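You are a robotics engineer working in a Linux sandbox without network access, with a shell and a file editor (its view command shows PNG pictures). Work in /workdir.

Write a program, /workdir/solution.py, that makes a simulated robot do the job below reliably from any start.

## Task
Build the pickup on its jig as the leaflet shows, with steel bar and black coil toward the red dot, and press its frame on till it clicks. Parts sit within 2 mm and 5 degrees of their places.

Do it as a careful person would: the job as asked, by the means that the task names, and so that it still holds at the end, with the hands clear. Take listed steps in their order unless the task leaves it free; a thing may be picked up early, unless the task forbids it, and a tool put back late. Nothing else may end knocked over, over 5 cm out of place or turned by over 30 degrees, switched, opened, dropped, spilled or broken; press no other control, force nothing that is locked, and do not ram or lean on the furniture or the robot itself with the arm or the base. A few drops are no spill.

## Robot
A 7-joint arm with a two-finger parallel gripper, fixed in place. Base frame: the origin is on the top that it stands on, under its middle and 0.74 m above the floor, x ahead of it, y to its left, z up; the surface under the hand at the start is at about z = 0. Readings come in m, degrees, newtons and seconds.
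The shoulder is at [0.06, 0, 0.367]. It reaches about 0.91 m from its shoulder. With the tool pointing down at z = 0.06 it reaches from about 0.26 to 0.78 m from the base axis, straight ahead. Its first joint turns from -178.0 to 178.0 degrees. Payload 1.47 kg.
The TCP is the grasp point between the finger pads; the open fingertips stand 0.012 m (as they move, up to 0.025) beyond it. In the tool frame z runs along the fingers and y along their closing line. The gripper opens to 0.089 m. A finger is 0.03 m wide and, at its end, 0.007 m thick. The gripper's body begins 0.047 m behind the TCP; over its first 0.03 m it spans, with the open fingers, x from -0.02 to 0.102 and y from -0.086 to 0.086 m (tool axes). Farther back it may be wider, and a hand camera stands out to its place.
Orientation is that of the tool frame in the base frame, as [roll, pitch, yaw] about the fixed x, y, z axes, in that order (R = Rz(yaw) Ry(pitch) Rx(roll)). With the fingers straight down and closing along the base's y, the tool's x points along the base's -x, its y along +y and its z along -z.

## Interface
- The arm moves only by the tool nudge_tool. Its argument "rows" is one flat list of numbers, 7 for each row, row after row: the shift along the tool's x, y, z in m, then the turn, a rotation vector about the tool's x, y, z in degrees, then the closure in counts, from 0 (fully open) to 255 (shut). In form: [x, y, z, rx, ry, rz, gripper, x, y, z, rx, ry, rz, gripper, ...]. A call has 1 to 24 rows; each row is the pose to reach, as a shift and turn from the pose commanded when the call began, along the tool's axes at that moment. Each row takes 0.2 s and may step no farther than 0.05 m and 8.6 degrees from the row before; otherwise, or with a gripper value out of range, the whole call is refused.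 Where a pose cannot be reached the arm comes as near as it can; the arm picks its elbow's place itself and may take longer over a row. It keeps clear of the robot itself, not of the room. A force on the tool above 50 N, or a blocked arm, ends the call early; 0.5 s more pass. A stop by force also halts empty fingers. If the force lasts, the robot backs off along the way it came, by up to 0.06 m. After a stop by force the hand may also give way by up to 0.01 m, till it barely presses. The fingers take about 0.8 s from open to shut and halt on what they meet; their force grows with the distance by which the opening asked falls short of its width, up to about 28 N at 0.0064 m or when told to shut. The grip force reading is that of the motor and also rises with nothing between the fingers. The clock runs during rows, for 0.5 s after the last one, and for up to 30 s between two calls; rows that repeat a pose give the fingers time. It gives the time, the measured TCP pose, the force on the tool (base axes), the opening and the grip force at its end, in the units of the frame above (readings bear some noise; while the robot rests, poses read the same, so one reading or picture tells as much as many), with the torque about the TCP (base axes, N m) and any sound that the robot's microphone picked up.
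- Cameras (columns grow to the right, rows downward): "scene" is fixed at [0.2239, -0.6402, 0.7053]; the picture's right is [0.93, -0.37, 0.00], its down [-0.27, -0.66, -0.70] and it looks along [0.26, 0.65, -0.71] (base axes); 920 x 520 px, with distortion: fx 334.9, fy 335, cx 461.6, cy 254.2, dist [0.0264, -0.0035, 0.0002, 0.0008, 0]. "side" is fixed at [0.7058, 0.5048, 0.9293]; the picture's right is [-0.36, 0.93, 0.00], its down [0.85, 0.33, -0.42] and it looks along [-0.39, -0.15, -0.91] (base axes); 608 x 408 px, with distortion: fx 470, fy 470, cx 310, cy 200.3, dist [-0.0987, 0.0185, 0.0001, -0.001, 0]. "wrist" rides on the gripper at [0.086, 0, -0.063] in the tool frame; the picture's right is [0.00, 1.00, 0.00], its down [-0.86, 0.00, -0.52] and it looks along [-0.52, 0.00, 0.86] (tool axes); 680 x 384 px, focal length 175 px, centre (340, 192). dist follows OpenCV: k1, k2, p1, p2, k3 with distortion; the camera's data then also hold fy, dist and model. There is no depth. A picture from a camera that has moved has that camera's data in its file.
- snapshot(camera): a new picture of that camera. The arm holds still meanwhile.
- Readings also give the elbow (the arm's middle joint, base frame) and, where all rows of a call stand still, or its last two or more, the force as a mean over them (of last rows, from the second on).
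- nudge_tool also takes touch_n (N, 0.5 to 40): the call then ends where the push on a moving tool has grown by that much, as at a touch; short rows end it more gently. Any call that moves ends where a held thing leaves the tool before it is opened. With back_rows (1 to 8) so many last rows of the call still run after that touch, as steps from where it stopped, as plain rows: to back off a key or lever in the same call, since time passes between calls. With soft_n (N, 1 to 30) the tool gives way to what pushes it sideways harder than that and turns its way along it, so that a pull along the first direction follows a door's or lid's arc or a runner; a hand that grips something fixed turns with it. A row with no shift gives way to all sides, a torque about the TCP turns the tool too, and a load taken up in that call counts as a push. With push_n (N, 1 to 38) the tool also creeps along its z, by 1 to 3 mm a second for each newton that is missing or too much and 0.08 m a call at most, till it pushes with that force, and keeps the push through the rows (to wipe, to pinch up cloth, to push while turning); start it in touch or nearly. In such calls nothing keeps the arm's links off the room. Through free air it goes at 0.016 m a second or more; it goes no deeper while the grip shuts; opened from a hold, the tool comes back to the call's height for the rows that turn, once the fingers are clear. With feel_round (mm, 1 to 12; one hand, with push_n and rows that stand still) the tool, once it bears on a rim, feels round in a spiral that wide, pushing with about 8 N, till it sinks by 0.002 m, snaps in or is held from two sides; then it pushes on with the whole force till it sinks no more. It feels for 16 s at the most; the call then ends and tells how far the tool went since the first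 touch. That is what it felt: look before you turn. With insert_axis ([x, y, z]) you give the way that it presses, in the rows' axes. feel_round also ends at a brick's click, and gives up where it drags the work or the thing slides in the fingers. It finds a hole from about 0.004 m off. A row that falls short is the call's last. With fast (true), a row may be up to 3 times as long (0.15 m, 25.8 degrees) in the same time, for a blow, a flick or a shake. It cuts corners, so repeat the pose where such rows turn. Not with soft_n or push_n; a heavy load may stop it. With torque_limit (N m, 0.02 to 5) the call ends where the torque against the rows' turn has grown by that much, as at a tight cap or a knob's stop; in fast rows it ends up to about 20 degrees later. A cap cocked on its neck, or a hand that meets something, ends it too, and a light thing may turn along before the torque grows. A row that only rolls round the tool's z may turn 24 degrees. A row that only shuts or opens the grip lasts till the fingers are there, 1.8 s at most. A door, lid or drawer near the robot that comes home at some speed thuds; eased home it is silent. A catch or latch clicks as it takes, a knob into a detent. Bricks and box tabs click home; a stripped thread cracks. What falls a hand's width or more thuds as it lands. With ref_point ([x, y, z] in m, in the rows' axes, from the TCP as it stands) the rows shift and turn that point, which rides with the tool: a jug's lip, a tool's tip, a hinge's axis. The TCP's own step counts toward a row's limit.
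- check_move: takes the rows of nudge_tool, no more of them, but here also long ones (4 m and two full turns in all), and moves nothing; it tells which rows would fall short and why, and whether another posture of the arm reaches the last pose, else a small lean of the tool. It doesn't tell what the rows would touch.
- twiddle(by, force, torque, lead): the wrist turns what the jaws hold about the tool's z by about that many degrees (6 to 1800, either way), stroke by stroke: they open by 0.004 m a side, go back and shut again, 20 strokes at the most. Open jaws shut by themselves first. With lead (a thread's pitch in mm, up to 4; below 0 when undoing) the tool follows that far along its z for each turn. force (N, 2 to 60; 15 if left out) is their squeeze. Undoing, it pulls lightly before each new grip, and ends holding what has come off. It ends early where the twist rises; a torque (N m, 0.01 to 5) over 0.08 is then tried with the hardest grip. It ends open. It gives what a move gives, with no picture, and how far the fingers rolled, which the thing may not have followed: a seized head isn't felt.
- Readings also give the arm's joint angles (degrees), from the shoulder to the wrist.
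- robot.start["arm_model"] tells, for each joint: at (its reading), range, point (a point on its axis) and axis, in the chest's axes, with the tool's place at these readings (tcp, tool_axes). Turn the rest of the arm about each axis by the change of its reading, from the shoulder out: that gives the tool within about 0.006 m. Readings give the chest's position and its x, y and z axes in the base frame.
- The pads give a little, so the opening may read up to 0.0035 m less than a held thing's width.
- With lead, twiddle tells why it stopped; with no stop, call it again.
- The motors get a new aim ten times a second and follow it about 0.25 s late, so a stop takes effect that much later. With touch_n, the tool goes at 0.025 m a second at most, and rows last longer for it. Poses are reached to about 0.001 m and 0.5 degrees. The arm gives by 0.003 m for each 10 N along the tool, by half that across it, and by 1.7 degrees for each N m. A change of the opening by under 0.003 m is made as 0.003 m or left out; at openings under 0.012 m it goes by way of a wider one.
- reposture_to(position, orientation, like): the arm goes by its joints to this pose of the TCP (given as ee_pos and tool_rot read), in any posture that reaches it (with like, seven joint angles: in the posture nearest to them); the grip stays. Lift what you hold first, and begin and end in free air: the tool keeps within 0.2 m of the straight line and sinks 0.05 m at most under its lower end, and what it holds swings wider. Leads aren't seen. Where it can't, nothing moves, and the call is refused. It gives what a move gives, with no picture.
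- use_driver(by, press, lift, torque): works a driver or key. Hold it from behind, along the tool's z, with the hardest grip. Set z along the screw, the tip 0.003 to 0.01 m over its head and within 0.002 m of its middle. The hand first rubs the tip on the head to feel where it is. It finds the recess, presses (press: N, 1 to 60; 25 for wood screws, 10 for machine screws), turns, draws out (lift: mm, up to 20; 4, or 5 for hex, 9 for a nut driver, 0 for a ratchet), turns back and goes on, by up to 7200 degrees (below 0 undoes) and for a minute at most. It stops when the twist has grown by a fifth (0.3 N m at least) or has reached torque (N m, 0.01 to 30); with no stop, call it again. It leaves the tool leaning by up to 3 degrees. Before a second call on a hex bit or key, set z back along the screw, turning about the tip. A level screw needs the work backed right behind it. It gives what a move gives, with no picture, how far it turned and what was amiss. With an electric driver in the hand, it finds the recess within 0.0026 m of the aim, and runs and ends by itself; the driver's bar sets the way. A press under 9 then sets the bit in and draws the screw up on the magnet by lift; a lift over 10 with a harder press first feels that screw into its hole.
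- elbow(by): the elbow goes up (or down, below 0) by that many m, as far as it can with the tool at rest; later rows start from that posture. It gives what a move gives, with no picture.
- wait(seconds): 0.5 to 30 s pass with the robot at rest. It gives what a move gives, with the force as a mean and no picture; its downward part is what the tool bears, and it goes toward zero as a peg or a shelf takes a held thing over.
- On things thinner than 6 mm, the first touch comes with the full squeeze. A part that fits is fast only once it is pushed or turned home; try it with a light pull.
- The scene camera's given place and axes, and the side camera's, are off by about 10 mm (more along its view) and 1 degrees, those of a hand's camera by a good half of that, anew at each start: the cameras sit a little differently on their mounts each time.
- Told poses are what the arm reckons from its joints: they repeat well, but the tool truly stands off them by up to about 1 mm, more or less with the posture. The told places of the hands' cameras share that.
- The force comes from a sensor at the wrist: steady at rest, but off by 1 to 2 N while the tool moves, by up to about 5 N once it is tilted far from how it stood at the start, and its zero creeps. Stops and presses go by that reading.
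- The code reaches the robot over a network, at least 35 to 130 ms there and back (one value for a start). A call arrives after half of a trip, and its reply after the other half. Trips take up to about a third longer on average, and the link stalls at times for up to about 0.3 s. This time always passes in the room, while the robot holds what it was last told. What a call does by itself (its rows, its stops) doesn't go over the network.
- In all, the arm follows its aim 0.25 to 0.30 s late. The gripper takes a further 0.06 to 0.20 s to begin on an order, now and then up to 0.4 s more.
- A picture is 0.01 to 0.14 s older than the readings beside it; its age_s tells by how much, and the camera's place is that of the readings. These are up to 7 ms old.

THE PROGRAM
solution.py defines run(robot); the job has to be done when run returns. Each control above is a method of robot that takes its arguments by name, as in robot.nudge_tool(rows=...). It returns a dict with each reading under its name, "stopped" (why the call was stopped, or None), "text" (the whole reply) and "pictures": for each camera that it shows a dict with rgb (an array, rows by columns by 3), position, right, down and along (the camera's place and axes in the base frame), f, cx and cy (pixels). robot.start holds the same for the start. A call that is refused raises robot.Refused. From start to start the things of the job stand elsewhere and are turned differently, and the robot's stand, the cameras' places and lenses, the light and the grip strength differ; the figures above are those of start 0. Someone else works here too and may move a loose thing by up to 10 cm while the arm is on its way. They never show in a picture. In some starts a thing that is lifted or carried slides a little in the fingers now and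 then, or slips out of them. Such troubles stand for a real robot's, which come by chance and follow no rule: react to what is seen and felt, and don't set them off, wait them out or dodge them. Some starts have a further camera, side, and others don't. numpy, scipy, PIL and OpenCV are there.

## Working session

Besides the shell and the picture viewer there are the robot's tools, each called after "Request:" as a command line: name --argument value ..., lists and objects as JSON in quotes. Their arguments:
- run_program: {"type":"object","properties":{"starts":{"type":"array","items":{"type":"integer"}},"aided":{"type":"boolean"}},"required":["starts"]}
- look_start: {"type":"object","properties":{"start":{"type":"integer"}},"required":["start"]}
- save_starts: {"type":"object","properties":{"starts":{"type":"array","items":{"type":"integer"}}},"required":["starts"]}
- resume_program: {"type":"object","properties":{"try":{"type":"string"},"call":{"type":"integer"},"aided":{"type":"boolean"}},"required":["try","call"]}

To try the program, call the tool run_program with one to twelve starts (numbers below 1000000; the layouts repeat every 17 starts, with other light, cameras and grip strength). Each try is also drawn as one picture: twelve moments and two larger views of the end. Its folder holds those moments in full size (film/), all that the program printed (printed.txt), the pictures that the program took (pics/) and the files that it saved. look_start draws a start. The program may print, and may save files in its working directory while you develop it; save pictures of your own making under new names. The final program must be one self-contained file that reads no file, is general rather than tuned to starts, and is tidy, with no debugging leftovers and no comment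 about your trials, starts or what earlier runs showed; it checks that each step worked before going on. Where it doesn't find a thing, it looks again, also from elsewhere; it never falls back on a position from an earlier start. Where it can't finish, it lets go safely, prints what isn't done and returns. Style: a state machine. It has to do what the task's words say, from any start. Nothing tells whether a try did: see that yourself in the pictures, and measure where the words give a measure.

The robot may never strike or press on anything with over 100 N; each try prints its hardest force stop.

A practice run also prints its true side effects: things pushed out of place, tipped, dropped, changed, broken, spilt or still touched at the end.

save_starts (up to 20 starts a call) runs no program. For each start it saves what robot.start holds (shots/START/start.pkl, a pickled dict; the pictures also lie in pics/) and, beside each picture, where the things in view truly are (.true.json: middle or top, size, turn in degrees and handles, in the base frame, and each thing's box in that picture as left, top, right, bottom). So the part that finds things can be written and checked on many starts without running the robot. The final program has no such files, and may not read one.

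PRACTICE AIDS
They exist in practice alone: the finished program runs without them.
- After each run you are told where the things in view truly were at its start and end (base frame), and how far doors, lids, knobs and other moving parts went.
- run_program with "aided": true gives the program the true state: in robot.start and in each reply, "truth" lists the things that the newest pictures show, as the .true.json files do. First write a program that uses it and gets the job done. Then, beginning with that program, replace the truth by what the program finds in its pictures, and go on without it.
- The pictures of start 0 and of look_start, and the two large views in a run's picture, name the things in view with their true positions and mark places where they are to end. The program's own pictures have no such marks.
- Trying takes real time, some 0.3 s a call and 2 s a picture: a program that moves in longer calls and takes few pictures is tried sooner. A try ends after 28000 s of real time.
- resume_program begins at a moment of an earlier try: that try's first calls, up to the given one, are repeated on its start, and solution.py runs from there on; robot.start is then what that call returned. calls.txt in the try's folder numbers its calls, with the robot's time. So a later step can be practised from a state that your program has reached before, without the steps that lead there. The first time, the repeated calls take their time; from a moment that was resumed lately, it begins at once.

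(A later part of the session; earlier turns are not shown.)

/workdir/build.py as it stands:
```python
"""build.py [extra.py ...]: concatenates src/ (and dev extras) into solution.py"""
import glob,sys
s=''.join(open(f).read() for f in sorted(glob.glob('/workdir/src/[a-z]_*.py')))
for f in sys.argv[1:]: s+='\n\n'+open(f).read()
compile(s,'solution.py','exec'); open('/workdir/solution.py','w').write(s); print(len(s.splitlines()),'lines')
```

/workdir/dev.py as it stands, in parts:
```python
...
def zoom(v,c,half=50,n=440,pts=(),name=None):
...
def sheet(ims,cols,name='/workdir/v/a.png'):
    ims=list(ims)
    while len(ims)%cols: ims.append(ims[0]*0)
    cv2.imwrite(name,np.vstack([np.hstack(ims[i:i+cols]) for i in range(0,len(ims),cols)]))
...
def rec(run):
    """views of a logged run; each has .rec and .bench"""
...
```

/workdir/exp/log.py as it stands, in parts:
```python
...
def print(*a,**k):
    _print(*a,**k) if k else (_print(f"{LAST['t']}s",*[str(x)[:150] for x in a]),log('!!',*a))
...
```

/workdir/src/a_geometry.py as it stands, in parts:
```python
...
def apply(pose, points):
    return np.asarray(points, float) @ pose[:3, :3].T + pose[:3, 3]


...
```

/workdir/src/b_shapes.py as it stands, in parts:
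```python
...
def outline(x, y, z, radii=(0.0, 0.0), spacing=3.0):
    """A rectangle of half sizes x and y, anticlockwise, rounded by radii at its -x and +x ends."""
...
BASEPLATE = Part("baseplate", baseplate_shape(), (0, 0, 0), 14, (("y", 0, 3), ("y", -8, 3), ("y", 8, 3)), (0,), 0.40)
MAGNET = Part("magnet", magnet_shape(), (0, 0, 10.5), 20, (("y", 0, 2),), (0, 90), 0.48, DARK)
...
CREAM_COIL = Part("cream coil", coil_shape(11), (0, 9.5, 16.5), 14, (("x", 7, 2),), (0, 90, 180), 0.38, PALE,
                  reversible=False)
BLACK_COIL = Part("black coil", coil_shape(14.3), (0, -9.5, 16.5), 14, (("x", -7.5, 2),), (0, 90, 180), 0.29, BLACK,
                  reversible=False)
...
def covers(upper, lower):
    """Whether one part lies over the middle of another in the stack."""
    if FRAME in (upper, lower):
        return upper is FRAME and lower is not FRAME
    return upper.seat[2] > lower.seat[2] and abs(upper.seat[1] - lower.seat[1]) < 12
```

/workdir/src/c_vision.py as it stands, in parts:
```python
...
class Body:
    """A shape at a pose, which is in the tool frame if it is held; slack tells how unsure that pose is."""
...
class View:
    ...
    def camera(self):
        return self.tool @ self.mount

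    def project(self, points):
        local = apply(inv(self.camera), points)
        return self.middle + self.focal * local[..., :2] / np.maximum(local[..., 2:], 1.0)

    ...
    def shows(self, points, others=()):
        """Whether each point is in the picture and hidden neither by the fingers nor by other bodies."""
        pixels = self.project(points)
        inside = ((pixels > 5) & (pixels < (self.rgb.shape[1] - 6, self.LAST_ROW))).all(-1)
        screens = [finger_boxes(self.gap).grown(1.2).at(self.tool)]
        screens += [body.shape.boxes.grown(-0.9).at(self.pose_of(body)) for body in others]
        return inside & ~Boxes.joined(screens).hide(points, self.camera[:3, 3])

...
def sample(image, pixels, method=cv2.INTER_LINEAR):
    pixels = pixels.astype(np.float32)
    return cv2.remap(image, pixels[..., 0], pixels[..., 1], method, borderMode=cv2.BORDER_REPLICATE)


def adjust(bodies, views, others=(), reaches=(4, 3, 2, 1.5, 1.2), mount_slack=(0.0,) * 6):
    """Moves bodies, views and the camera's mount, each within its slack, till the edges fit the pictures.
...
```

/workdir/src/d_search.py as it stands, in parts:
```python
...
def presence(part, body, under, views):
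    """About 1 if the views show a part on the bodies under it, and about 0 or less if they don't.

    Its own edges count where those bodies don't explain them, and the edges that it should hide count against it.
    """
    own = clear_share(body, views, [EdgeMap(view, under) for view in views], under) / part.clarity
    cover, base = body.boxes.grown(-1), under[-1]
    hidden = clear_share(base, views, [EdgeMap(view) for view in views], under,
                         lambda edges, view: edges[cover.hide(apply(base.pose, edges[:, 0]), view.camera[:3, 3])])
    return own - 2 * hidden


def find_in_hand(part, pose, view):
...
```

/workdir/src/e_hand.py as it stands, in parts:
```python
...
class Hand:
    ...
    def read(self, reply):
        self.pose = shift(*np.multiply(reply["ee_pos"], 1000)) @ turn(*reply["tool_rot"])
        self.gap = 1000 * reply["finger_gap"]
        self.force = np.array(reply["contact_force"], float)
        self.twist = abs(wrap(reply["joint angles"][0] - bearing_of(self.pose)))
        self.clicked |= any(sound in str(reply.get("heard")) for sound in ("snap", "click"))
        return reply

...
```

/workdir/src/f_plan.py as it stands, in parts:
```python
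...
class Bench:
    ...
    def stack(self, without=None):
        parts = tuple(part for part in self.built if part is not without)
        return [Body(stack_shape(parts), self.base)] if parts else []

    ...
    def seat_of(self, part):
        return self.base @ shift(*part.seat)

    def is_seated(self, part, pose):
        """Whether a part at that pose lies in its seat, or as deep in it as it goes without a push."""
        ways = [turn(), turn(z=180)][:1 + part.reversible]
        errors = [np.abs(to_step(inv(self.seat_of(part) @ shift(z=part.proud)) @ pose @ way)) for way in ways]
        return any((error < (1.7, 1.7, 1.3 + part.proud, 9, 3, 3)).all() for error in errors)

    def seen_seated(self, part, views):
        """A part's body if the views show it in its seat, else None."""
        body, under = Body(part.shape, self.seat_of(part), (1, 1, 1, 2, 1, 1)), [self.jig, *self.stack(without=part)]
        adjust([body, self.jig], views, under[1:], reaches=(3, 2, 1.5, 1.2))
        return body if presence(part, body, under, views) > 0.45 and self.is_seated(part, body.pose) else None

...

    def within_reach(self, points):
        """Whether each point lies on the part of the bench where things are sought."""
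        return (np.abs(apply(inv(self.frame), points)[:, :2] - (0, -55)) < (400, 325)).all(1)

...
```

```bash
cd /workdir && for s in 35 39 40 34; do echo == $s; grep -E "presence|seated|!!|\] (approach|check)" runs/023_start$s/log.txt | cut -c1-130 | head -70; done
```

```text
== 35
   presence baseplate -0.88
[176.4s c124 v21] approach baseplate q [-53  31  30 138 -47  21  18]
[199.8s c143 v22] check baseplate q [-44  12  53 160 -33  16  41]
   presence baseplate 0.85
   seated? baseplate True [ 0.3  0.4 -0.2  1.7  0.8 -0.3]
[330.2s c226 v32] approach magnet q [ -5  26  -8 140  14  14 -26]
   presence baseplate 0.82
   seated? baseplate True [-0.   0.1 -0.3  1.2  0.6 -0. ]
[352.9s c243 v34] check magnet q [ 24   3  -6 163   1  14  18]
   presence magnet 1.15
   seated? magnet False [ 1.   0.   2.  -0.4 -0.7  0.2]
   presence magnet 1.26
   seated? magnet True [-0.3  0.2 -0.4  0.8  0.1  0.5]
[467.4s c328 v47] approach spacer q [ 28  36 -39 135  56  26  31]
   presence magnet 0.49
   seated? magnet True [-0.2  0.7  0.8  1.7  0.2  0.4]
[497.0s c350 v49] check spacer q [ 40   6 -16 160   9  14 -74]
   presence spacer 1.26
   seated? spacer True [ 0.3  0.1 -0.7 -0.6  0.2  0.2]
[537.8s c381 v55] approach steel bar q [ 30  18   2 160  -9   2 -50]
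   presence spacer 1.05
   seated? spacer True [ 0.3  0.3 -0.2  0.8 -0.1  0.2]
   presence magnet 0.73
   seated? magnet False [ 0.  -0.4  1.4  2.9 -0.1  0.2]
!! Setback in 'approach': the magnet isn't in its seat any more
   presence spacer 1.25
   seated? spacer True [ 0.3  0.1  0.2 -1.4 -0.1  0.2]
   presence magnet 1.05
   seated? magnet True [-0.3 -0.1  0.  -3.5  0.1  0.3]
   presence steel bar -0.74
[680.7s c479 v72] approach steel bar q [  6  28 -16 140  28  15  55]
   presence spacer 1.45
   seated? spacer True [ 0.2  0.3 -0.4 -0.3 -0.   0.2]
   presence magnet 1.07
   seated? magnet True [-0.2  0.1  0.7  0.2 -0.1  0.5]
[712.8s c503 v74] check steel bar q [-14   4  27 164   2  12 -79]
   presence steel bar 1.18
   seated? steel bar True [ 0.3  0.  -0.5 -2.2  0.4 -0.2]
[753.1s c535 v80] approach cream coil q [-18  19   8 159 -40   4   8]
   presence steel bar 1.27
   seated? steel bar True [ 0.3  0.3 -0.9 -0.8 -0.4 -0.3]
   presence spacer 1.35
   seated? spacer True [ 0.3  0.5 -0.1  0.6 -0.   0.1]
   presence magnet 0.41
!! Setback in 'approach': the magnet isn't in its seat any more
   presence steel bar 1.14
   seated? steel bar True [ 0.3  0.   0.3 -4.  -0.4 -0.2]
   presence spacer 1.21
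   seated? spacer True [ 0.3  0.3  0.1 -0.7 -0.  -0. ]
   presence magnet -0.04
!! Setback in 'survey': the magnet isn't to be seen
   presence steel bar 1.13
   seated? steel bar True [ 0.3  0.   0.3 -4.4 -0.2 -0.3]
   presence spacer 1.21
   seated? spacer True [ 0.3  0.1  0.1 -2.   0.  -0. ]
   presence magnet -0.12
!! Setback in 'survey': the magnet isn't to be seen
   presence steel bar 1.09
   seated? steel bar True [ 0.3 -0.   0.  -3.8 -0.7 -0.1]
   presence spacer 1.17
   seated? spacer True [ 0.2  0.4  0.1  0.  -0.1  0. ]
   presence magnet 0.35
!! Setback in 'survey': the magnet isn't to be seen
!! Not done: the magnet isn't in its seat; the cream coil isn't in its seat; the black coil isn't in its seat; the face plate isn'
== 39
   presence baseplate -0.99
[198.5s c137 v21] approach baseplate q [-15  40 -39 128  54  30 -52]
[222.5s c157 v22] check baseplate q [ 33  16 -51 156  40  19 -10]
   presence baseplate 0.97
   seated? baseplate True [ 0.5 -0.1  0.1  1.1  0.2 -0.1]
[335.1s c240 v32] approach magnet q [-21  37 -33 129  46  27 -47]
   presence baseplate 0.94
   seated? baseplate True [-0.1 -0.1 -0.1 -0.3  0.3  0. ]
[365.1s c265 v34] check magnet q [ 35  12 -54 157  30  18  -2]
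   presence magnet 1.37
   seated? magnet False [ 1.1  0.1  1.4  0.1 -0.5  0. ]
   presence magnet 1.29
   seated? magnet True [ 0.6  0.2 -0.1  0.6  0.2  0. ]
[437.7s c320 v43] approach spacer q [ -4  40 -12 113  16  28  92]
   presence magnet 1.06
   seated? magnet True [ 0.5  0.4 -0.3  2.5 -0.3 -0.4]
[467.4s c343 v45] check spacer q [-43   9  18 156 -13  16 -58]
   presence spacer 1.23
   seated? spacer True [ 0.2 -1.  -0.9  0.9  0.  -0.1]
[635.5s c464 v61] approach steel bar q [-121   56   59  128  -76   47   81]
   presence spacer 1.48
   seated? spacer True [ 0.1 -0.6 -1.2  1.  -0.1 -0.1]
   presence magnet 1.45
   seated? magnet True [ 0.1 -0.1  0.6 -1.4 -0.   0. ]
[663.2s c486 v63] check steel bar q [-122   55   79  152  -80   54  -22]
   presence steel bar 1.35
   seated? steel bar True [ 0.3 -0.1 -0.8 -0.8 -0.3  0.3]
[720.6s c529 v69] approach cream coil q [-61  16  10 169  34  -5  67]
   presence steel bar 0.88
   seated? steel bar True [ 0.4 -0.1  0.2 -1.5  0.1  0.6]
   presence spacer 1.4
   seated? spacer True [ 0.2 -0.1 -1.   0.8  0.1 -0.2]
   presence magnet 0.26
!! Setback in 'approach': the magnet isn't in its seat any more
   presence steel bar 1.12
   seated? steel bar True [ 0.6  0.   0.2 -2.2  0.1  0.2]
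   presence spacer 1.31
   seated? spacer True [ 0.2  0.2  0.1  0.2 -0.2 -0.1]
   presence magnet 0.72
   seated? magnet False [ 0.2 -0.   2.1 -0.9  0.5 -0.1]
!! Setback in 'survey': the magnet isn't to be seen
   presence steel bar 1.06
   seated? steel bar True [ 0.2 -0.   0.2 -2.2  0.1  0.2]
   presence spacer 1.27
   seated? spacer True [ 0.2  0.2  0.1 -0.5 -0.1 -0.1]
   presence magnet 0.51
   seated? magnet False [ 0.  -0.   2.  -0.5  1.2 -0.3]
!! Setback in 'survey': the magnet isn't to be seen
   presence steel bar 1.16
   seated? steel bar True [ 0.3 -0.   0.3 -2.8 -0.2  0.2]
   presence spacer 1.31
   seated? spacer True [ 0.1  0.2  0.1 -0.5 -0.1 -0.1]
   presence magnet 0.47
   seated? magnet False [ 0.2 -0.1  1.8 -0.8  1.  -0.1]
!! Setback in 'survey': the magnet isn't to be seen
   presence steel bar 1.02
   seated? steel bar True [ 0.4 -0.1  0.1 -2.  -0.4  0.3]
   presence spacer 1.33
   seated? spacer True [ 0.1  0.3  0.1  0.6  0.1 -0.2]
   presence magnet 0.17
!! Setback in 'survey': the magnet isn't to be seen
!! Not done: the magnet isn't in its seat; the cream coil isn't in its seat; the black coil isn't in its seat; the face plate isn'
== 40
   presence baseplate -0.92
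[168.7s c124 v21] approach baseplate q [ -7  38   5 116  -8  27   4]
[192.9s c144 v22] check baseplate q [ 19  17  10 145  -7  18  35]
   presence baseplate 1.02
   seated? baseplate True [-0.2 -0.2 -0.4  0.1  0.9  0.2]
[293.9s c222 v32] approach magnet q [ -6  38   5 116  -5  26   1]
   presence baseplate 0.89
   seated? baseplate True [-0.1 -0.   0.1 -0.3 -0.3  0.2]
[321.6s c245 v34] check magnet q [ 20  15   9 145  -8  21  36]
   presence magnet 1.33
   seated? magnet False [ 0.8 -0.4  1.6  0.9 -0.5  0.4]
   presence magnet 1.29
   seated? magnet True [-0.3 -0.2 -0.3  0.9  0.1  0.2]
[435.6s c333 v47] approach spacer q [ 12  39 -14 116  19  27  74]
   presence magnet 0.77
   seated? magnet True [-0.1  0.1  0.4  1.9  0.1  0.1]
[458.9s c350 v49] check spacer q [  6  19  24 142 -20  22 -42]
   presence spacer 1.3
   seated? spacer True [ 0.9  0.6 -0.9 -2.2 -0.2 -0.1]
[505.9s c389 v55] approach steel bar q [ 27  38   0 113   0  29  44]
   presence spacer 1.67
   seated? spacer True [ 0.8  1.  -0.4 -0.4 -0.5 -0.1]
   presence magnet 1.13
   seated? magnet True [ 0.5  0.4  0.3  1.3 -0.   0.2]
[536.6s c414 v57] check steel bar q [  2  16  23 146 -18  20 -49]
   presence steel bar 1.21
   seated? steel bar True [ 0.4  0.1 -1.  -2.1  0.4  0.2]
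[626.7s c481 v67] approach cream coil q [ 11  39 -13 116  18  26  75]
   presence steel bar 0.57
   seated? steel bar True [ 0.5  0.1 -0.8  0.1  0.4  0.4]
   presence spacer 1.22
   seated? spacer True [ 0.3  0.3 -0.7 -0.5 -0.2  0.1]
   presence magnet 0.32
!! Setback in 'approach': the magnet isn't in its seat any more
   presence steel bar 1.14
   seated? steel bar True [ 0.5  0.2 -0.2 -2.8 -0.9  0.4]
   presence spacer 1.31
   seated? spacer True [ 0.4  0.4  0.  -2.  -0.3 -0.1]
   presence magnet 0.19
!! Setback in 'survey': the magnet isn't to be seen
   presence steel bar 1.23
   seated? steel bar True [ 0.3  0.1  0.1 -4.2 -0.1  0.1]
   presence spacer 1.31
   seated? spacer True [ 0.5  0.4  0.1 -1.5 -0.4 -0.1]
   presence magnet 0.55
   seated? magnet True [-0.4  0.   0.1 -1.2  0.2 -0.1]
   presence cream coil -0.81
[870.8s c648 v104] approach cream coil q [  33   46  -33  113   44   35 -120]
   presence steel bar 0.8
   seated? steel bar True [ 0.2  0.7 -0.1  0.8  0.1 -0.1]
   presence spacer 1.18
   seated? spacer True [ 0.3  0.3 -0.8  0.1 -0.  -0. ]
   presence magnet 0.35
!! Setback in 'approach': the magnet isn't in its seat any more
   presence steel bar 1.19
   seated? steel bar True [ 0.4  0.2  0.2 -3.5 -0.3  0.2]
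   presence spacer 1.25
   seated? spacer True [ 0.4  0.4  0.1 -1.4 -0.3 -0.1]
   presence magnet 0.42
!! Setback in 'inspect': the magnet isn't where it was
   presence steel bar 0.58
   seated? steel bar False [ 1.8  0.   1.4  0.4 -0.2  0.7]
   presence spacer 0.76
   seated? spacer True [ 1.1  0.3  0.2  0.1 -0.4 -0.3]
   presence magnet 0.8
   seated? magnet False [ 0.9  0.8  1.5  7.3 -0.1  0.2]
!! Setback in 'inspect': the magnet isn't where it was
!! Not done: the magnet isn't in its seat; the steel bar isn't in its seat; the cream coil isn't in its seat; the black coil isn't
== 34
   presence baseplate -0.94
[123.1s c88 v17] approach baseplate q [ 52  31 -11 130  17  20 -73]
[145.6s c106 v18] check baseplate q [ 82  36 -23 114  26  35  -3]
   presence baseplate 1.05
   seated? baseplate True [ 0.4  0.   0.1 -0.8  0.1 -0.1]
[196.4s c147 v24] approach magnet q [ 64  52 -26  94  31  42   0]
   presence baseplate 0.97
   seated? baseplate True [ 0.1  0.1 -0.1  0.8  0.5 -0. ]
[223.0s c170 v26] check magnet q [ 84  35 -24 114  23  35   0]
   presence magnet 1.37
   seated? magnet True [ 0.5 -0.   0.3  0.3 -0.3  0.3]
[264.2s c205 v32] approach spacer q [101  58 -33  89  40  46  92]
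   presence magnet 1.1
   seated? magnet True [0.3 0.5 0.6 1.4 0.  0.2]
[305.0s c237 v35] check spacer q [ 67  34  -4 113   4  34 -75]
   presence spacer 1.52
   seated? spacer True [ 0.5  0.3 -0.8  0.3  0.  -0.2]
[348.3s c274 v41] approach steel bar q [ 87  25  -8 143  15  14  22]
   presence spacer 1.49
   seated? spacer True [ 0.4  0.4 -0.3 -1.2  0.2 -0. ]
   presence magnet 1.05
   seated? magnet True [ 0.5  0.6  0.1  0.5  0.3 -0.2]
[377.6s c299 v43] check steel bar q [ 89  37 -31 114  29  37  83]
   presence steel bar 1.18
   seated? steel bar True [-0.3 -0.3 -0.3 -1.1 -0.4  0.5]
[459.5s c359 v53] approach cream coil q [ 33  35  12 123 -18  23 -75]
   presence steel bar 1.0
   seated? steel bar True [-0.4 -0.6 -0.6  0.5 -0.   1. ]
   presence spacer 1.33
   seated? spacer True [ 0.1 -0.2 -0.7  2.1 -0.4  0.1]
   presence magnet 0.52
   seated? magnet True [ 0.1 -0.7  1.1 -6.5 -0.3 -0.1]
[487.1s c384 v55] check cream coil q [ 48  34  15 113 -16  36 -61]
   presence cream coil 1.48
   seated? cream coil True [ 0.3  0.  -0.3  2.  -0.1 -0.4]
!! Setback in 'take': stopped in row 5: the held thing left the tool; the commanded pose is now the measured one
   presence cream coil 1.74
   seated? cream coil True [ 0.3 -0.1 -0.   1.2  0.  -0.4]
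   presence steel bar 1.28
   seated? steel bar True [-0.1  0.2 -0.2  1.9 -0.2  0.7]
   presence black coil -0.48
[732.0s c556 v81] approach black coil q [ -3  50  47 119 -61  40 -50]
   presence cream coil 1.69
   seated? cream coil True [ 0.3 -0.6 -0.4 -2.1 -0.6 -0.4]
   presence steel bar 1.43
   seated? steel bar True [ 0.   0.2 -1.   2.9  0.1  0.3]
[757.6s c579 v83] check black coil q [  9  48  53 113 -53  47 -42]
   presence black coil 2.08
   seated? black coil True [ 0.4 -0.  -0.4 -1.1  0.3 -0. ]
[804.8s c616 v89] approach face plate q [ 25  74  45  61 -50  62 -66]
   presence black coil 2.04
   seated? black coil True [ 0.5  0.2 -0.2 -0.2  0.4 -0. ]
   presence cream coil 1.28
   seated? cream coil True [ 0.3 -0.1 -0.4  0.8 -0.5  0.1]
[830.7s c639 v91] check face plate q [ 12  48  53 112 -53  48 -40]
   presence face plate 1.64
   seated? face plate True [ 0.5  0.4 -0.2 -1.8 -0.6 -0.1]
[874.0s c675 v97] approach frame q [ 15  23  39 147 -44  20  49]
   presence face plate 0.77
   seated? face plate True [ 0.7  0.4 -0.2 -2.1  0.4 -0.1]
[926.0s c721 v100] check frame q [ 24  38  38 114 -36  39  40]
   presence frame 1.3
   seated? frame True [-0.7  0.2  0.2  0.2  0.2 -0. ]
!! The pickup is built and its frame has clicked.
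```

```bash
cd /workdir && cat dev.py t3.py; ls runs/023_start35 | head
```

```text
"""dev helpers: load the sources as one namespace, load recorded views"""
import glob,pickle,os,sys
for _f in sorted(glob.glob('/workdir/src/[a-z]_*.py')): exec(compile(open(_f).read(),_f,'exec'))
np.set_printoptions(precision=2,suppress=True,linewidth=170)
NAMES=dict(baseplate='brass baseplate',magnet='bar magnet',frame='nickel pickup frame',plate='walnut face plate',spacer='maple spacer',black='black coil',keeper='steel keeper bar',cream='cream coil')
DS=sorted(glob.glob('/workdir/runs/00[789]_*'),key=lambda d:int(d.split('start')[1])%17)
def cam_pose(p):
    T=np.eye(4); T[:3,:3]=Rotation.from_matrix(np.array([p['right'],p['down'],p['along']]).T).as_matrix(); T[:3,3]=np.array(p['position'])*1000; return T
def load(f,mount=None):
    d=pickle.load(open(f,'rb')); p=d['pic']
    v=View(p,cam_pose(p)@inv(View.MOUNT),View.MOUNT if mount is None else mount,d['read'].get('finger_gap',0.0888)*1000); v.name=f.split('/')[-1][:-4]; v.read=d['read']; return v
def zoom(v,c,half=50,n=440,pts=(),name=None):
    C=v.camera; a=np.array(c)-C[:3,3]; d=norm(a); a/=d
    r=unit(C[:3,0]-a*(a@C[:3,0])); dn=np.cross(a,r)
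    U,V=np.meshgrid(np.linspace(-half,half,n),np.linspace(-half,half,n))
    im=sample(v.rgb,v.project(C[:3,3]+a*d+U[...,None]*r+V[...,None]*dn),cv2.INTER_CUBIC)[...,::-1].copy()
    for P,col in zip(pts,[(255,0,255),(255,255,0),(0,255,0),(0,0,255)]*4):
        Q=P-C[:3,3]; q=(np.c_[Q@r,Q@dn]/(Q@a)[:,None]*d+half)/(2*half)*(n-1)
        for x in q:
            if abs(x).max()<5000: cv2.circle(im,(int(x[0]*16),int(x[1]*16)),14,col,-1,cv2.LINE_AA,4)
    cv2.putText(im,name or getattr(v,'name',''),(5,15),0,0.5,(0,255,255),1)
    return im
def vis(v,b,others=()): return apply(v.pose_of(b),v.visible_edges(b,[b,*others])[:,0])
def sheet(ims,cols,name='/workdir/v/a.png'):
    ims=list(ims)
    while len(ims)%cols: ims.append(ims[0]*0)
    cv2.imwrite(name,np.vstack([np.hstack(ims[i:i+cols]) for i in range(0,len(ims),cols)]))
def ortho(v,T,z,x0,x1,y0,y1,S=10):
    X,Y=np.meshgrid(np.arange(x0,x1,1/S),np.arange(y1,y0,-1/S))
    return sample(v.rgb,v.project(apply(T,np.stack([X,Y,0*X+z],-1))),cv2.INTER_CUBIC)[...,::-1].copy()
def eul(T): return Rotation.from_matrix(T[:3,:3]).as_euler('xyz',degrees=True)
def p6(T): return np.r_[T[:3,3],eul(T)]
def parfit(fn,par,cases,free=None,reaches=(3,2,1.5,1.2,1.2,1.2)):
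    """cases: (body,views,others). alternates pose fit and parameter fit"""
    par=dict(par); free=free or list(par)
    for reach in reaches:
        sh=fn(**par); H=np.eye(len(free))/4; g=np.zeros(len(free)); D=[]
        for k in free:
            e=fn(**{**par,k:par[k]+1e-4}).edges
            if len(e)!=len(sh.edges): e=2*sh.edges-fn(**{**par,k:par[k]-1e-4}).edges
            D.append((e[:,0]-sh.edges[:,0])/1e-4)
        tagged=Shape(sh.size,sh.edges,sh.boxes); res=[]
        for b,V,others in cases:
            b.shape=sh
            if any(b.slack): adjust([b,*others],V,reaches=(reach,reach))
            for v in V:
                pose=v.pose_of(b); E=sh.edges
                sight=unit(apply(inv(pose),v.camera[:3,3])-E[:,0])
                P=apply(pose,E[:,0]); ok=((E[:,2:]@sight[...,None]).max((1,2))>0.12)&v.shows(P,[b,*others])
                if not ok.any(): continue
                P=P[ok]; n,off,c=v.find_edges(P,E[ok,1]@pose[:3,:3].T,reach)
                Jm=np.array([((v.project(P+1e-3*d[ok]@pose[:3,:3].T)-v.project(P))*n).sum(1)/1e-3 for d in D]).T
                w=np.clip((c-3)/14,0,1)/(1+(4*off/reach)**2)/.16
                H+=Jm.T@(Jm*w[:,None]); g+=Jm.T@(w*off); res.append(off[c>8])
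        for k,x in zip(free,np.linalg.solve(H,g)): par[k]+=x
    print({k:round(float(par[k]),2) for k in free},'mad',np.median(np.abs(np.concatenate(res))).round(3))
    return par
def loadd(f):
    d=pickle.load(open(f,'rb')); v=View(dict(rgb=d['rgb'],f=d['f'],cx=d['c'][0],cy=d['c'][1]),d['told'],d['mount'],d['gap']); v.tool=d['tool']; v.name=f.split('/')[-1][:-4]
    v.bodies=[Body(Shape(s,e,Boxes(**b)),p,held=h) for e,b,s,p,h in d['bodies']]; return v
def show(files,half=60,n=440,cols=4):
    ims=[]
    for f in files:
        v=loadd(f); c=apply(v.pose_of(v.bodies[0]),(0,0,3))
        ims.append(zoom(v,c,half,n,[vis(v,b,v.bodies) for b in v.bodies]))
    sheet(ims,cols)
cal=pickle.load(open('/workdir/cal.pkl','rb'))
PN=dict(baseplate=BASEPLATE,magnet=MAGNET,frame=FRAME,plate=FACE_PLATE,spacer=SPACER,black=BLACK_COIL,keeper=KEEPER,cream=CREAM_COIL)
def truth_of(V):
    T={}
    for v in V:
        for t in v.read.get('truth',[]): T[t['name']]=t
    return T
def leaf_of(d):
    T=pickle.load(open(d+'/truth.pkl','rb')); T=T['T'] if isinstance(T,dict) else T[0]
    return T.get('leaflet')
def rec(run):
    """views of a logged run; each has .rec and .bench"""
    d=run if os.path.isdir(str(run)) else glob.glob(f'/workdir/runs/{run}*')[0]
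    out=[]
    for n,r in enumerate(pickle.load(open(d+'/rec.pkl','rb'))):
        v=View(dict(rgb=cv2.imdecode(r['png'],1),f=r['f'],cx=r['c'][0],cy=r['c'][1]),r['told'],r['mount'],r['gap']); v.rec=r; v.name=f"{n} {r['state']}"; v.bench=None
        if r['bench']:
            q=r['bench']; b=Bench(q['frame']); b.leaflet=q['leaflet']; b.base=q['base']; b.wood=q['wood']; b.built=[STEPS[i] for i in q['built']]; b.loose={STEPS[i]:Body(STEPS[i].shape,P) for i,P in q['loose'].items()}; v.bench=b
        out.append(v)
    return out
from dev import *
from multiprocessing import Pool
cv2.setNumThreads(1)
def scores(b,built,part,views,maps):
    st=[Body(stack_shape(tuple(built)),b.base)] if built else []
    below=[b.jig,*st]
    body=Body(part.shape,b.seat_of(part),(.7,.7,.5,1,.5,.7))
    sh=adjust([body,b.jig],views,st,reaches=(2,1.5,1.2))[0]
    a=[];h=[]
    for v,m in zip(views,maps):
        m.eye=v.camera[:3,3]
        e=v.visible_edges(body,[body,*below]); mm=EdgeMap(v,below); ag,w=mm.response(e,body.pose[None],mm.fine); a.append(np.c_[ag[0],w[0]])
        for o in below:
            e=v.visible_edges(o,below); e=e[body.boxes.grown(-1).hide(apply(o.pose,e[:,0]),v.camera[:3,3])]
            if len(e): ag,w=m.response(e,o.pose[None],m.fine); h.append(np.c_[ag[0],w[0]])
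    a=np.concatenate(a).sum(0); h=np.concatenate(h or [np.zeros((1,2))]); n=len(h); h=h.sum(0)
    return sh,a[0]/a[1]/part.clarity,h[0]/(h[1]+3),n
def job(r):
    A=rec(r); out=[]
    for k in range(len(A)-1):
        if A[k].rec['state']=='check' and A[k+1].rec['state']=='check':
            b=A[k].bench; views=A[k:k+2]; i=next(i for i,p in enumerate(STEPS) if p not in b.built)
            for use in (views,views[:1],views[1:]):
                maps=[EdgeMap(v) for v in use]
                out.append((i,1,len(use)+(use[0] is views[1])*2,r,k,*scores(b,b.built,STEPS[i],use,maps)))
                if i<7: out.append((i+1,0,len(use)+(use[0] is views[1])*2,r,k,*scores(b,b.built+[STEPS[i]],STEPS[i+1],use,maps)))
        if A[k].rec['state']=='calibrate' and k==3:
            b=A[14].bench; use=A[3:5]
            for v in use: v.mount=A[14].mount
            out.append((0,0,2,r,k,*scores(b,[],BASEPLATE,use,[EdgeMap(v) for v in use])))
    return out
if __name__=='__main__':
    R=sum(Pool(2).map(job,sorted(glob.glob('runs/02[1-9]_*'))),[])
    for mode in (2,3):
      print('mode',mode)
      for i,p in enumerate(STEPS):
        for pres in (1,0): print(f'{p.name:10s}',pres,' | '.join('%.2f %.2f %.2f'%r[5:8] for r in R if r[:3]==(i,pres,mode)))
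calls.txt
film
film.png
log.txt
pics
printed.txt
rec.pkl
solution.py
```

```bash
cd /workdir && export OMP_NUM_THREADS=1 && cat > t5.py <<'E'
from dev import *
ims=[]
for r,ks in (('023_start35',(21,32,34,35,80,83,84)),('023_start39',(32,34,35,69,72,73,74)),('023_start40',(32,34,35,67,70,71,104))):
    A=rec(r)
    for k in ks:
        v=A[k]; b=v.bench
        ims.append(zoom(v,b.seat_of(MAGNET)[:3,3],48,270))
sheet(ims,7)
E
python3 t5.py
```

```text
(no output)
```

View /workdir/v/a.png

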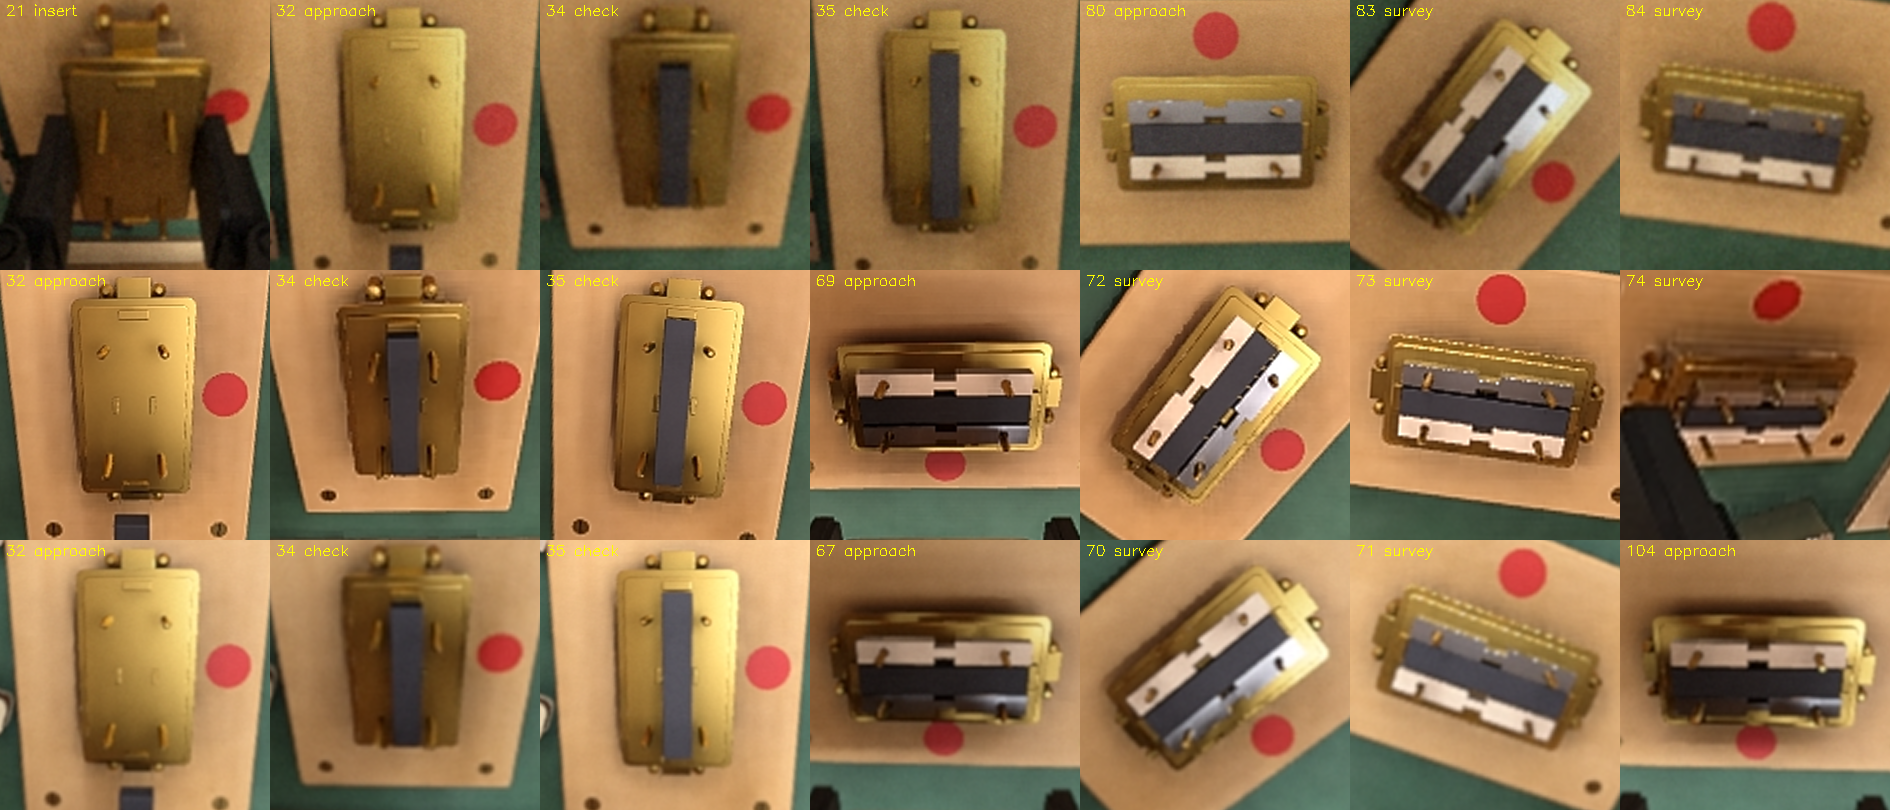

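```bash
cd /workdir && export OMP_NUM_THREADS=1 && cat > t5.py <<'E'
from dev import *
for r in sorted(glob.glob('runs/02[1-9]_*')):
    A=rec(r); pres=[];ab=[]
    for k,v in enumerate(A):
        b=v.bench
        if not b or BASEPLATE not in b.built or CREAM_COIL in b.built or BLACK_COIL in b.built: continue
        P=apply(b.seat_of(MAGNET),outline(25,2.5,6)[:,0])
        if v.rec['state'] not in('approach','survey','check'): continue
        if v.rec['state']=='check' and len(b.built) in(1,4): continue
        ok=v.shows(P,b.stack(without=MAGNET))&(norm(P-v.camera[:3,3],axis=1)<230)
        if ok.sum()<10: continue
        c=sample(v.image,v.project(P[ok])[None])[0]
        (pres if MAGNET in b.built else ab).append(np.median(c[:,2]/c[:,0]))
    print(r,'present',np.round(np.sort(pres)[[0,1,-1]] if len(pres)>2 else pres,2),'absent',np.round(ab,2)[:6])
E
python3 t5.py
```

```text
runs/021_start41 present [0.72 0.78 0.92] absent []
runs/022_start35 present [0.55 0.71 0.91] absent []
runs/022_start36 present [0.83 0.84 0.89] absent []
runs/022_start38 present [0.8  0.83 0.9 ] absent []
runs/022_start41 present [0.76 0.83 0.92] absent []
runs/023_start34 present [0.76 0.85 1.01] absent [0.34]
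runs/023_start35 present [0.75 0.75 0.91] absent [0.32 0.85 0.73 0.86 0.89 0.9 ]
runs/023_start39 present [0.7  0.85 0.89] absent [0.34 0.93 0.91 0.92 0.95 0.95]
runs/023_start40 present [0.82 0.83 1.02] absent [0.38 1.05 1.02 1.04 1.06 1.05]
```

```bash
cd /workdir && export OMP_NUM_THREADS=1 && cat > t5.py <<'E'
from dev import *
for r in sorted(glob.glob('runs/02[1-9]_*')):
    A=rec(r); pres=[];ab=[]; seen=False
    for k,v in enumerate(A):
        b=v.bench
        if not b or BASEPLATE not in b.built or CREAM_COIL in b.built or BLACK_COIL in b.built: continue
        seen|=MAGNET in b.built
        P=apply(b.seat_of(MAGNET),outline(25,3,6)[:,0])
        if v.rec['state']=='check' and len(b.built) in(1,4): continue
        if v.rec['state'] in('insert','align'): continue
        ok=v.shows(P,b.stack(without=MAGNET))&(norm(P-v.camera[:3,3],axis=1)<230)
        if ok.sum()<20: continue
        c=sample(v.image,v.project(P[ok])[None])[0]
        (pres if seen else ab).append((*np.percentile(c[:,2]/c[:,0],[20,50,80]),k))
    pres=np.array(sorted(pres)); ab=np.array(sorted(ab,key=lambda x:-x[2]))
    print(r,'present',[A[int(p[3])].name for p in pres[:3]],pres[:3,0].round(2),'absent',ab[:3,2].round(2) if len(ab) else '')
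E
python3 t5.py
```

```text
runs/021_start41 present ['51 inspect', '71 inspect', '36 survey'] [0.27 0.41 0.59] absent [0.2  0.18 0.18]
runs/022_start35 present ['51 check', '53 inspect', '44 check'] [0.35 0.39 0.6 ] absent [0.76 0.71 0.4 ]
runs/022_start36 present ['37 inspect', '33 check', '39 inspect'] [0.63 0.68 0.77] absent 
runs/022_start38 present ['33 check', '32 check', '47 check'] [0.77 0.79 0.81] absent [0.59 0.44 0.36]
runs/022_start41 present ['37 inspect', '55 inspect', '79 inspect'] [0.47 0.51 0.52] absent [0.19 0.19 0.18]
runs/023_start34 present ['53 approach', '43 check', '35 check'] [0.67 0.71 0.77] absent [0.39 0.26]
runs/023_start35 present ['77 inspect', '57 survey', '56 survey'] [0.47 0.49 0.58] absent [0.91 0.9  0.86]
runs/023_start39 present ['69 approach', '47 inspect', '45 check'] [0.68 0.74 0.79] absent [0.95 0.93 0.91]
runs/023_start40 present ['51 inspect', '39 inspect', '49 check'] [0.52 0.68 0.7 ] absent [1.06 1.06 0.98]
```

```bash
cd /workdir && export OMP_NUM_THREADS=1 && python3 - <<'E'
import re
p='src/d_search.py'; s=open(p).read()
s=s.replace('''    Its own edges count where those bodies don't explain them, and the edges that it should hide count against it.
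    """
''','''    Its own edges count where those bodies don't explain them, and the edges that it should hide count against it.
    The magnet shares its edges with the bars, so it is told from the brass under it by its grey.
    """
    if part is MAGNET:
        top = apply(body.pose, outline(25, 3, 6)[:, 0])
        colours = [sample(view.image, view.project(top)[None])[0, view.shows(top, under)] for view in views]
        red, _, blue = np.concatenate(colours).T
        return 2 * np.sum(blue > 0.5 * red) / (len(red) + 3) - 1
''')
open(p,'w').write(s)
p='src/f_plan.py'; s=open(p).read()
old=s[s.index('    def seen_seated('):s.index('    def within_reach(')]
new='''    def seen_on_stack(self, part, views):
        """A part's body if the views show it at its seat or close to it, else None."""
        body, under = Body(part.shape, self.seat_of(part), (1, 1, 1, 2, 1, 1)), [self.jig, *self.stack(without=part)]
        adjust([body, self.jig], views, under[1:], reaches=(3, 2, 1.5, 1.2))
        return body if presence(part, body, under, views) > 0.45 else None

    def seen_seated(self, part, views):
        body = self.seen_on_stack(part, views)
        return body if body and self.is_seated(part, body.pose) else None

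    def strays(self, views):
        """Strikes parts that have left the stack off those built, from the top, and gives them."""
        struck = []
        for part in self.built[::-1]:
            if not any(covers(upper, part) for upper in self.built) and not self.seen_on_stack(part, views):
                self.built.remove(part)
                struck.append(part)
        return struck

'''
s=s.replace(old,new); open(p,'w').write(s)
E
cat > t5.py <<'E'
from dev import *
for r in sorted(glob.glob('runs/023_*')):
    A=rec(r); out=[]; seen=False
    for k,v in enumerate(A):
        b=v.bench
        if not b or BASEPLATE not in b.built or CREAM_COIL in b.built or BLACK_COIL in b.built: continue
        seen|=MAGNET in b.built
        if v.rec['state']=='approach': V=[v]
        elif v.rec['state']=='survey' and A[k-1].rec['state']!='survey': V=A[k+1:k+4]
        else: continue
        body, under = Body(MAGNET.shape, b.seat_of(MAGNET), (1, 1, 1, 2, 1, 1)), [b.jig, *b.stack(without=MAGNET)]
        adjust([body, b.jig], V, under[1:], reaches=(3, 2, 1.5, 1.2))
        out.append((int(seen),round(float(presence(MAGNET,body,under,V)),2)))
    print(r,out)
E
python3 t5.py; grep -vE "presence|share|seated" runs/023_start34/log.txt | cut -c1-170 | sed -n 1,200p | grep -E "insert  *\[|in hand|plan|heard|stop|gap" | head -70
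```

```text
runs/023_start34 [(0, -1.0), (1, 0.85), (1, 0.85), (1, 0.85)]
runs/023_start35 [(0, -1.0), (1, 0.8), (1, 0.85), (1, 0.95), (1, 0.85), (1, 0.85), (1, 0.95)]
runs/023_start39 [(0, -1.0), (1, 0.85), (1, 0.85), (1, 0.85), (1, 0.95)]
runs/023_start40 [(0, -1.0), (1, 0.85), (1, 0.85), (1, 0.85), (1, 0.95), (1, 0.85), (1, 0.95), (1, 0.95)]
   plan (True, 42, 4.0, array([  0. ,   0. ,  27.1, 180. ,   0. ,   0. ]), 'tilt', 0)
   gap 42.0 [ 0.1 -0.2  0.2]
   in hand 0.98 [-0.1  0.2  0.3] [-0.9  0.2 -0.3] base [ 0. -0.  0.]
   insert [-0.1 -0.2 -0.2] [-1.6 -2.7  5.3]
   plan (True, 10, 4.0, array([  0. ,   0. ,  27.3, 180. ,   0. ,   0. ]), 'tilt', 0)
   gap 10.0 [-0.2 -0.1  0.4]
   in hand 1.12 [-0.2  0.3 -0.2] [ 0.2  0.3 -0.3] base [ 0.4  0.1 -0.1]
   insert [-0.1  0.5 -0.5] [-1.5 -2.4  5.9]
   plan (True, 58, 4.0, array([ -0. ,  12. ,  22.9, 180. ,   0. ,  90. ]), 'tilt', 0)
   gap 58.0 [-0.1  0.1  0.3]
   in hand 1.45 [ 0.   0.2 -0.1] [ 0.8 -0.  -0. ] base [0.5 0.  0. ]
   stop stopped in row 14: the force on the tool changed by as much  [305.9 473.5  62.9] [-0.7 -0.3  0.4]
   insert [0.2 0.1 4.8] [-0.7 -0.3  0.4]
   in hand 1.3 [ 0.   0.  -0.1] [-0.2  0.   0. ] base [0.5 0.  0. ]
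   insert [-0.   1.1  0.2] [-1.6 -2.5  4.7]
   plan (True, 58, 4.0, array([  0. , -12. ,  22.9, 180. ,   0. , -90. ]), 'tilt', 0)
   gap 58.0 [-0.2  0.   0.2]
   in hand 1.36 [-0.2  0.2  0.1] [ 1.8 -0.3 -0.1] base [ 0.7  0.3 -0.1]
   insert [-0.1 -0.2 -0.3] [0.  0.  2.2]
   plan (array([ -25., -135.,    0.,   -0.,    0.,    0.]), 18.4, 4.5, array([  0. ,   0. ,  26.7, 180. ,   0. ,   0. ]), 'tilt', 0)
   gap 17.9 [-0.3 -0.4  0. ]
   stop stopped in row 12: the force on the tool changed by as much  [399.  344.5  26.2] [-0.2 -0.3  0.5]
   plan (True, 64, 4.0, array([ -0. ,   7. ,  22.3, 180. ,   0. ,  90. ]), 'tilt', 0)
   gap 63.6 [-0.4 -0.5  0.4]
   in hand 1.4 [0.1 0.2 0. ] [ 1.3 -0.3  0.4] base [ 0.5  0.  -0.2]
   insert [ 0.3  0.1 -0.2] [-1.4 -2.1  4.4]
   plan (array([ -25. , -135. ,    6.9,   -0. ,    0. ,   -0. ]), np.float64(21.4), 4.5, array([   5.6,  -15. ,   26.1, -143.4,    9.7,    7.1]), 'tilt', 7)
   gap 17.5 [1.1 1.3 2.5]
   stop stopped in row 5: the held thing left the tool; the commande [359.7 644.2  62.6] [-0.3 -0.5  0.1]
!! Setback in 'take': stopped in row 5: the held thing left the tool; the commanded pose is now the measured one
   plan (array([ -25., -135.,   -0.,   -0.,    0.,   -0.]), 64, 4.5, array([ -0. ,   4.3,  24.3, 180. , -12. ,  90. ]), 'tilt', 12)
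   gap 63.6 [-0.6 -0.3  0.4]
   stop stopped in row 13: the force on the tool changed by as much  [396.2 348.7  24.5] [-0.2 -0.1  0.6]
   plan (True, 64, 4.0, array([ -0. ,  -7.5,  22.3, 180. ,   0. ,  90. ]), 'tilt', 0)
   gap 63.6 [-0.6 -0.1  0.2]
   in hand 1.73 [-0.2  0.2  0.2] [-0.9 -0.3 -0.2] base [ 0.5 -0.  -0.4]
   insert [ 0.1  0.  -0.2] [-1.  -0.8  3.1]
   plan (True, 68, 4.0, array([ -0. ,   0. ,  15.3, 180. ,   0. ,  90. ]), 'tilt', 0)
   gap 67.6 [-0.1 -0.3  0.6]
   in hand 1.26 [ 0.2  0.3 -0.1] [-0.1 -0.2  0. ] base [ 0.7 -0.1 -0.4]
   insert [ 0.9  0.4 -0.1] [-0.9 -1.3  5.3]
   plan (True, 42, 4.0, array([  0. ,   0. ,  36.1, 180. ,   0. ,   0. ]), 'tilt', 0)
   gap 42.0 [-0.3 -0.3  0.2]
   in hand 1.01 [-0.3  0.3 -0.2] [-0.   0.4  0.2] base [ 1.2  0.3 -0.4]
   stop stopped in row 9: the force on the tool changed by as much a [321.4 459.5  87.6] [-0.2  0.1 -0.4]
   insert [ 0.1  0.6 17.4] [-0.2  0.1 -0.4]
   in hand 0.88 [-0.2  0.2  0.1] [-0.3  0.2  0.1] base [ 1.2  0.3 -0.4]
   stop stopped in row 19: the force on the tool changed by as much  [321.3 458.5  71.6] [-0.9 -0.4  1.4]
   insert [ 0.2 -0.7  1.1] [-0.9 -0.4  1.4]
   heard snap
```

```bash
cd /workdir && python3 build.py exp/log.py
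```

```text
1729 lines
```

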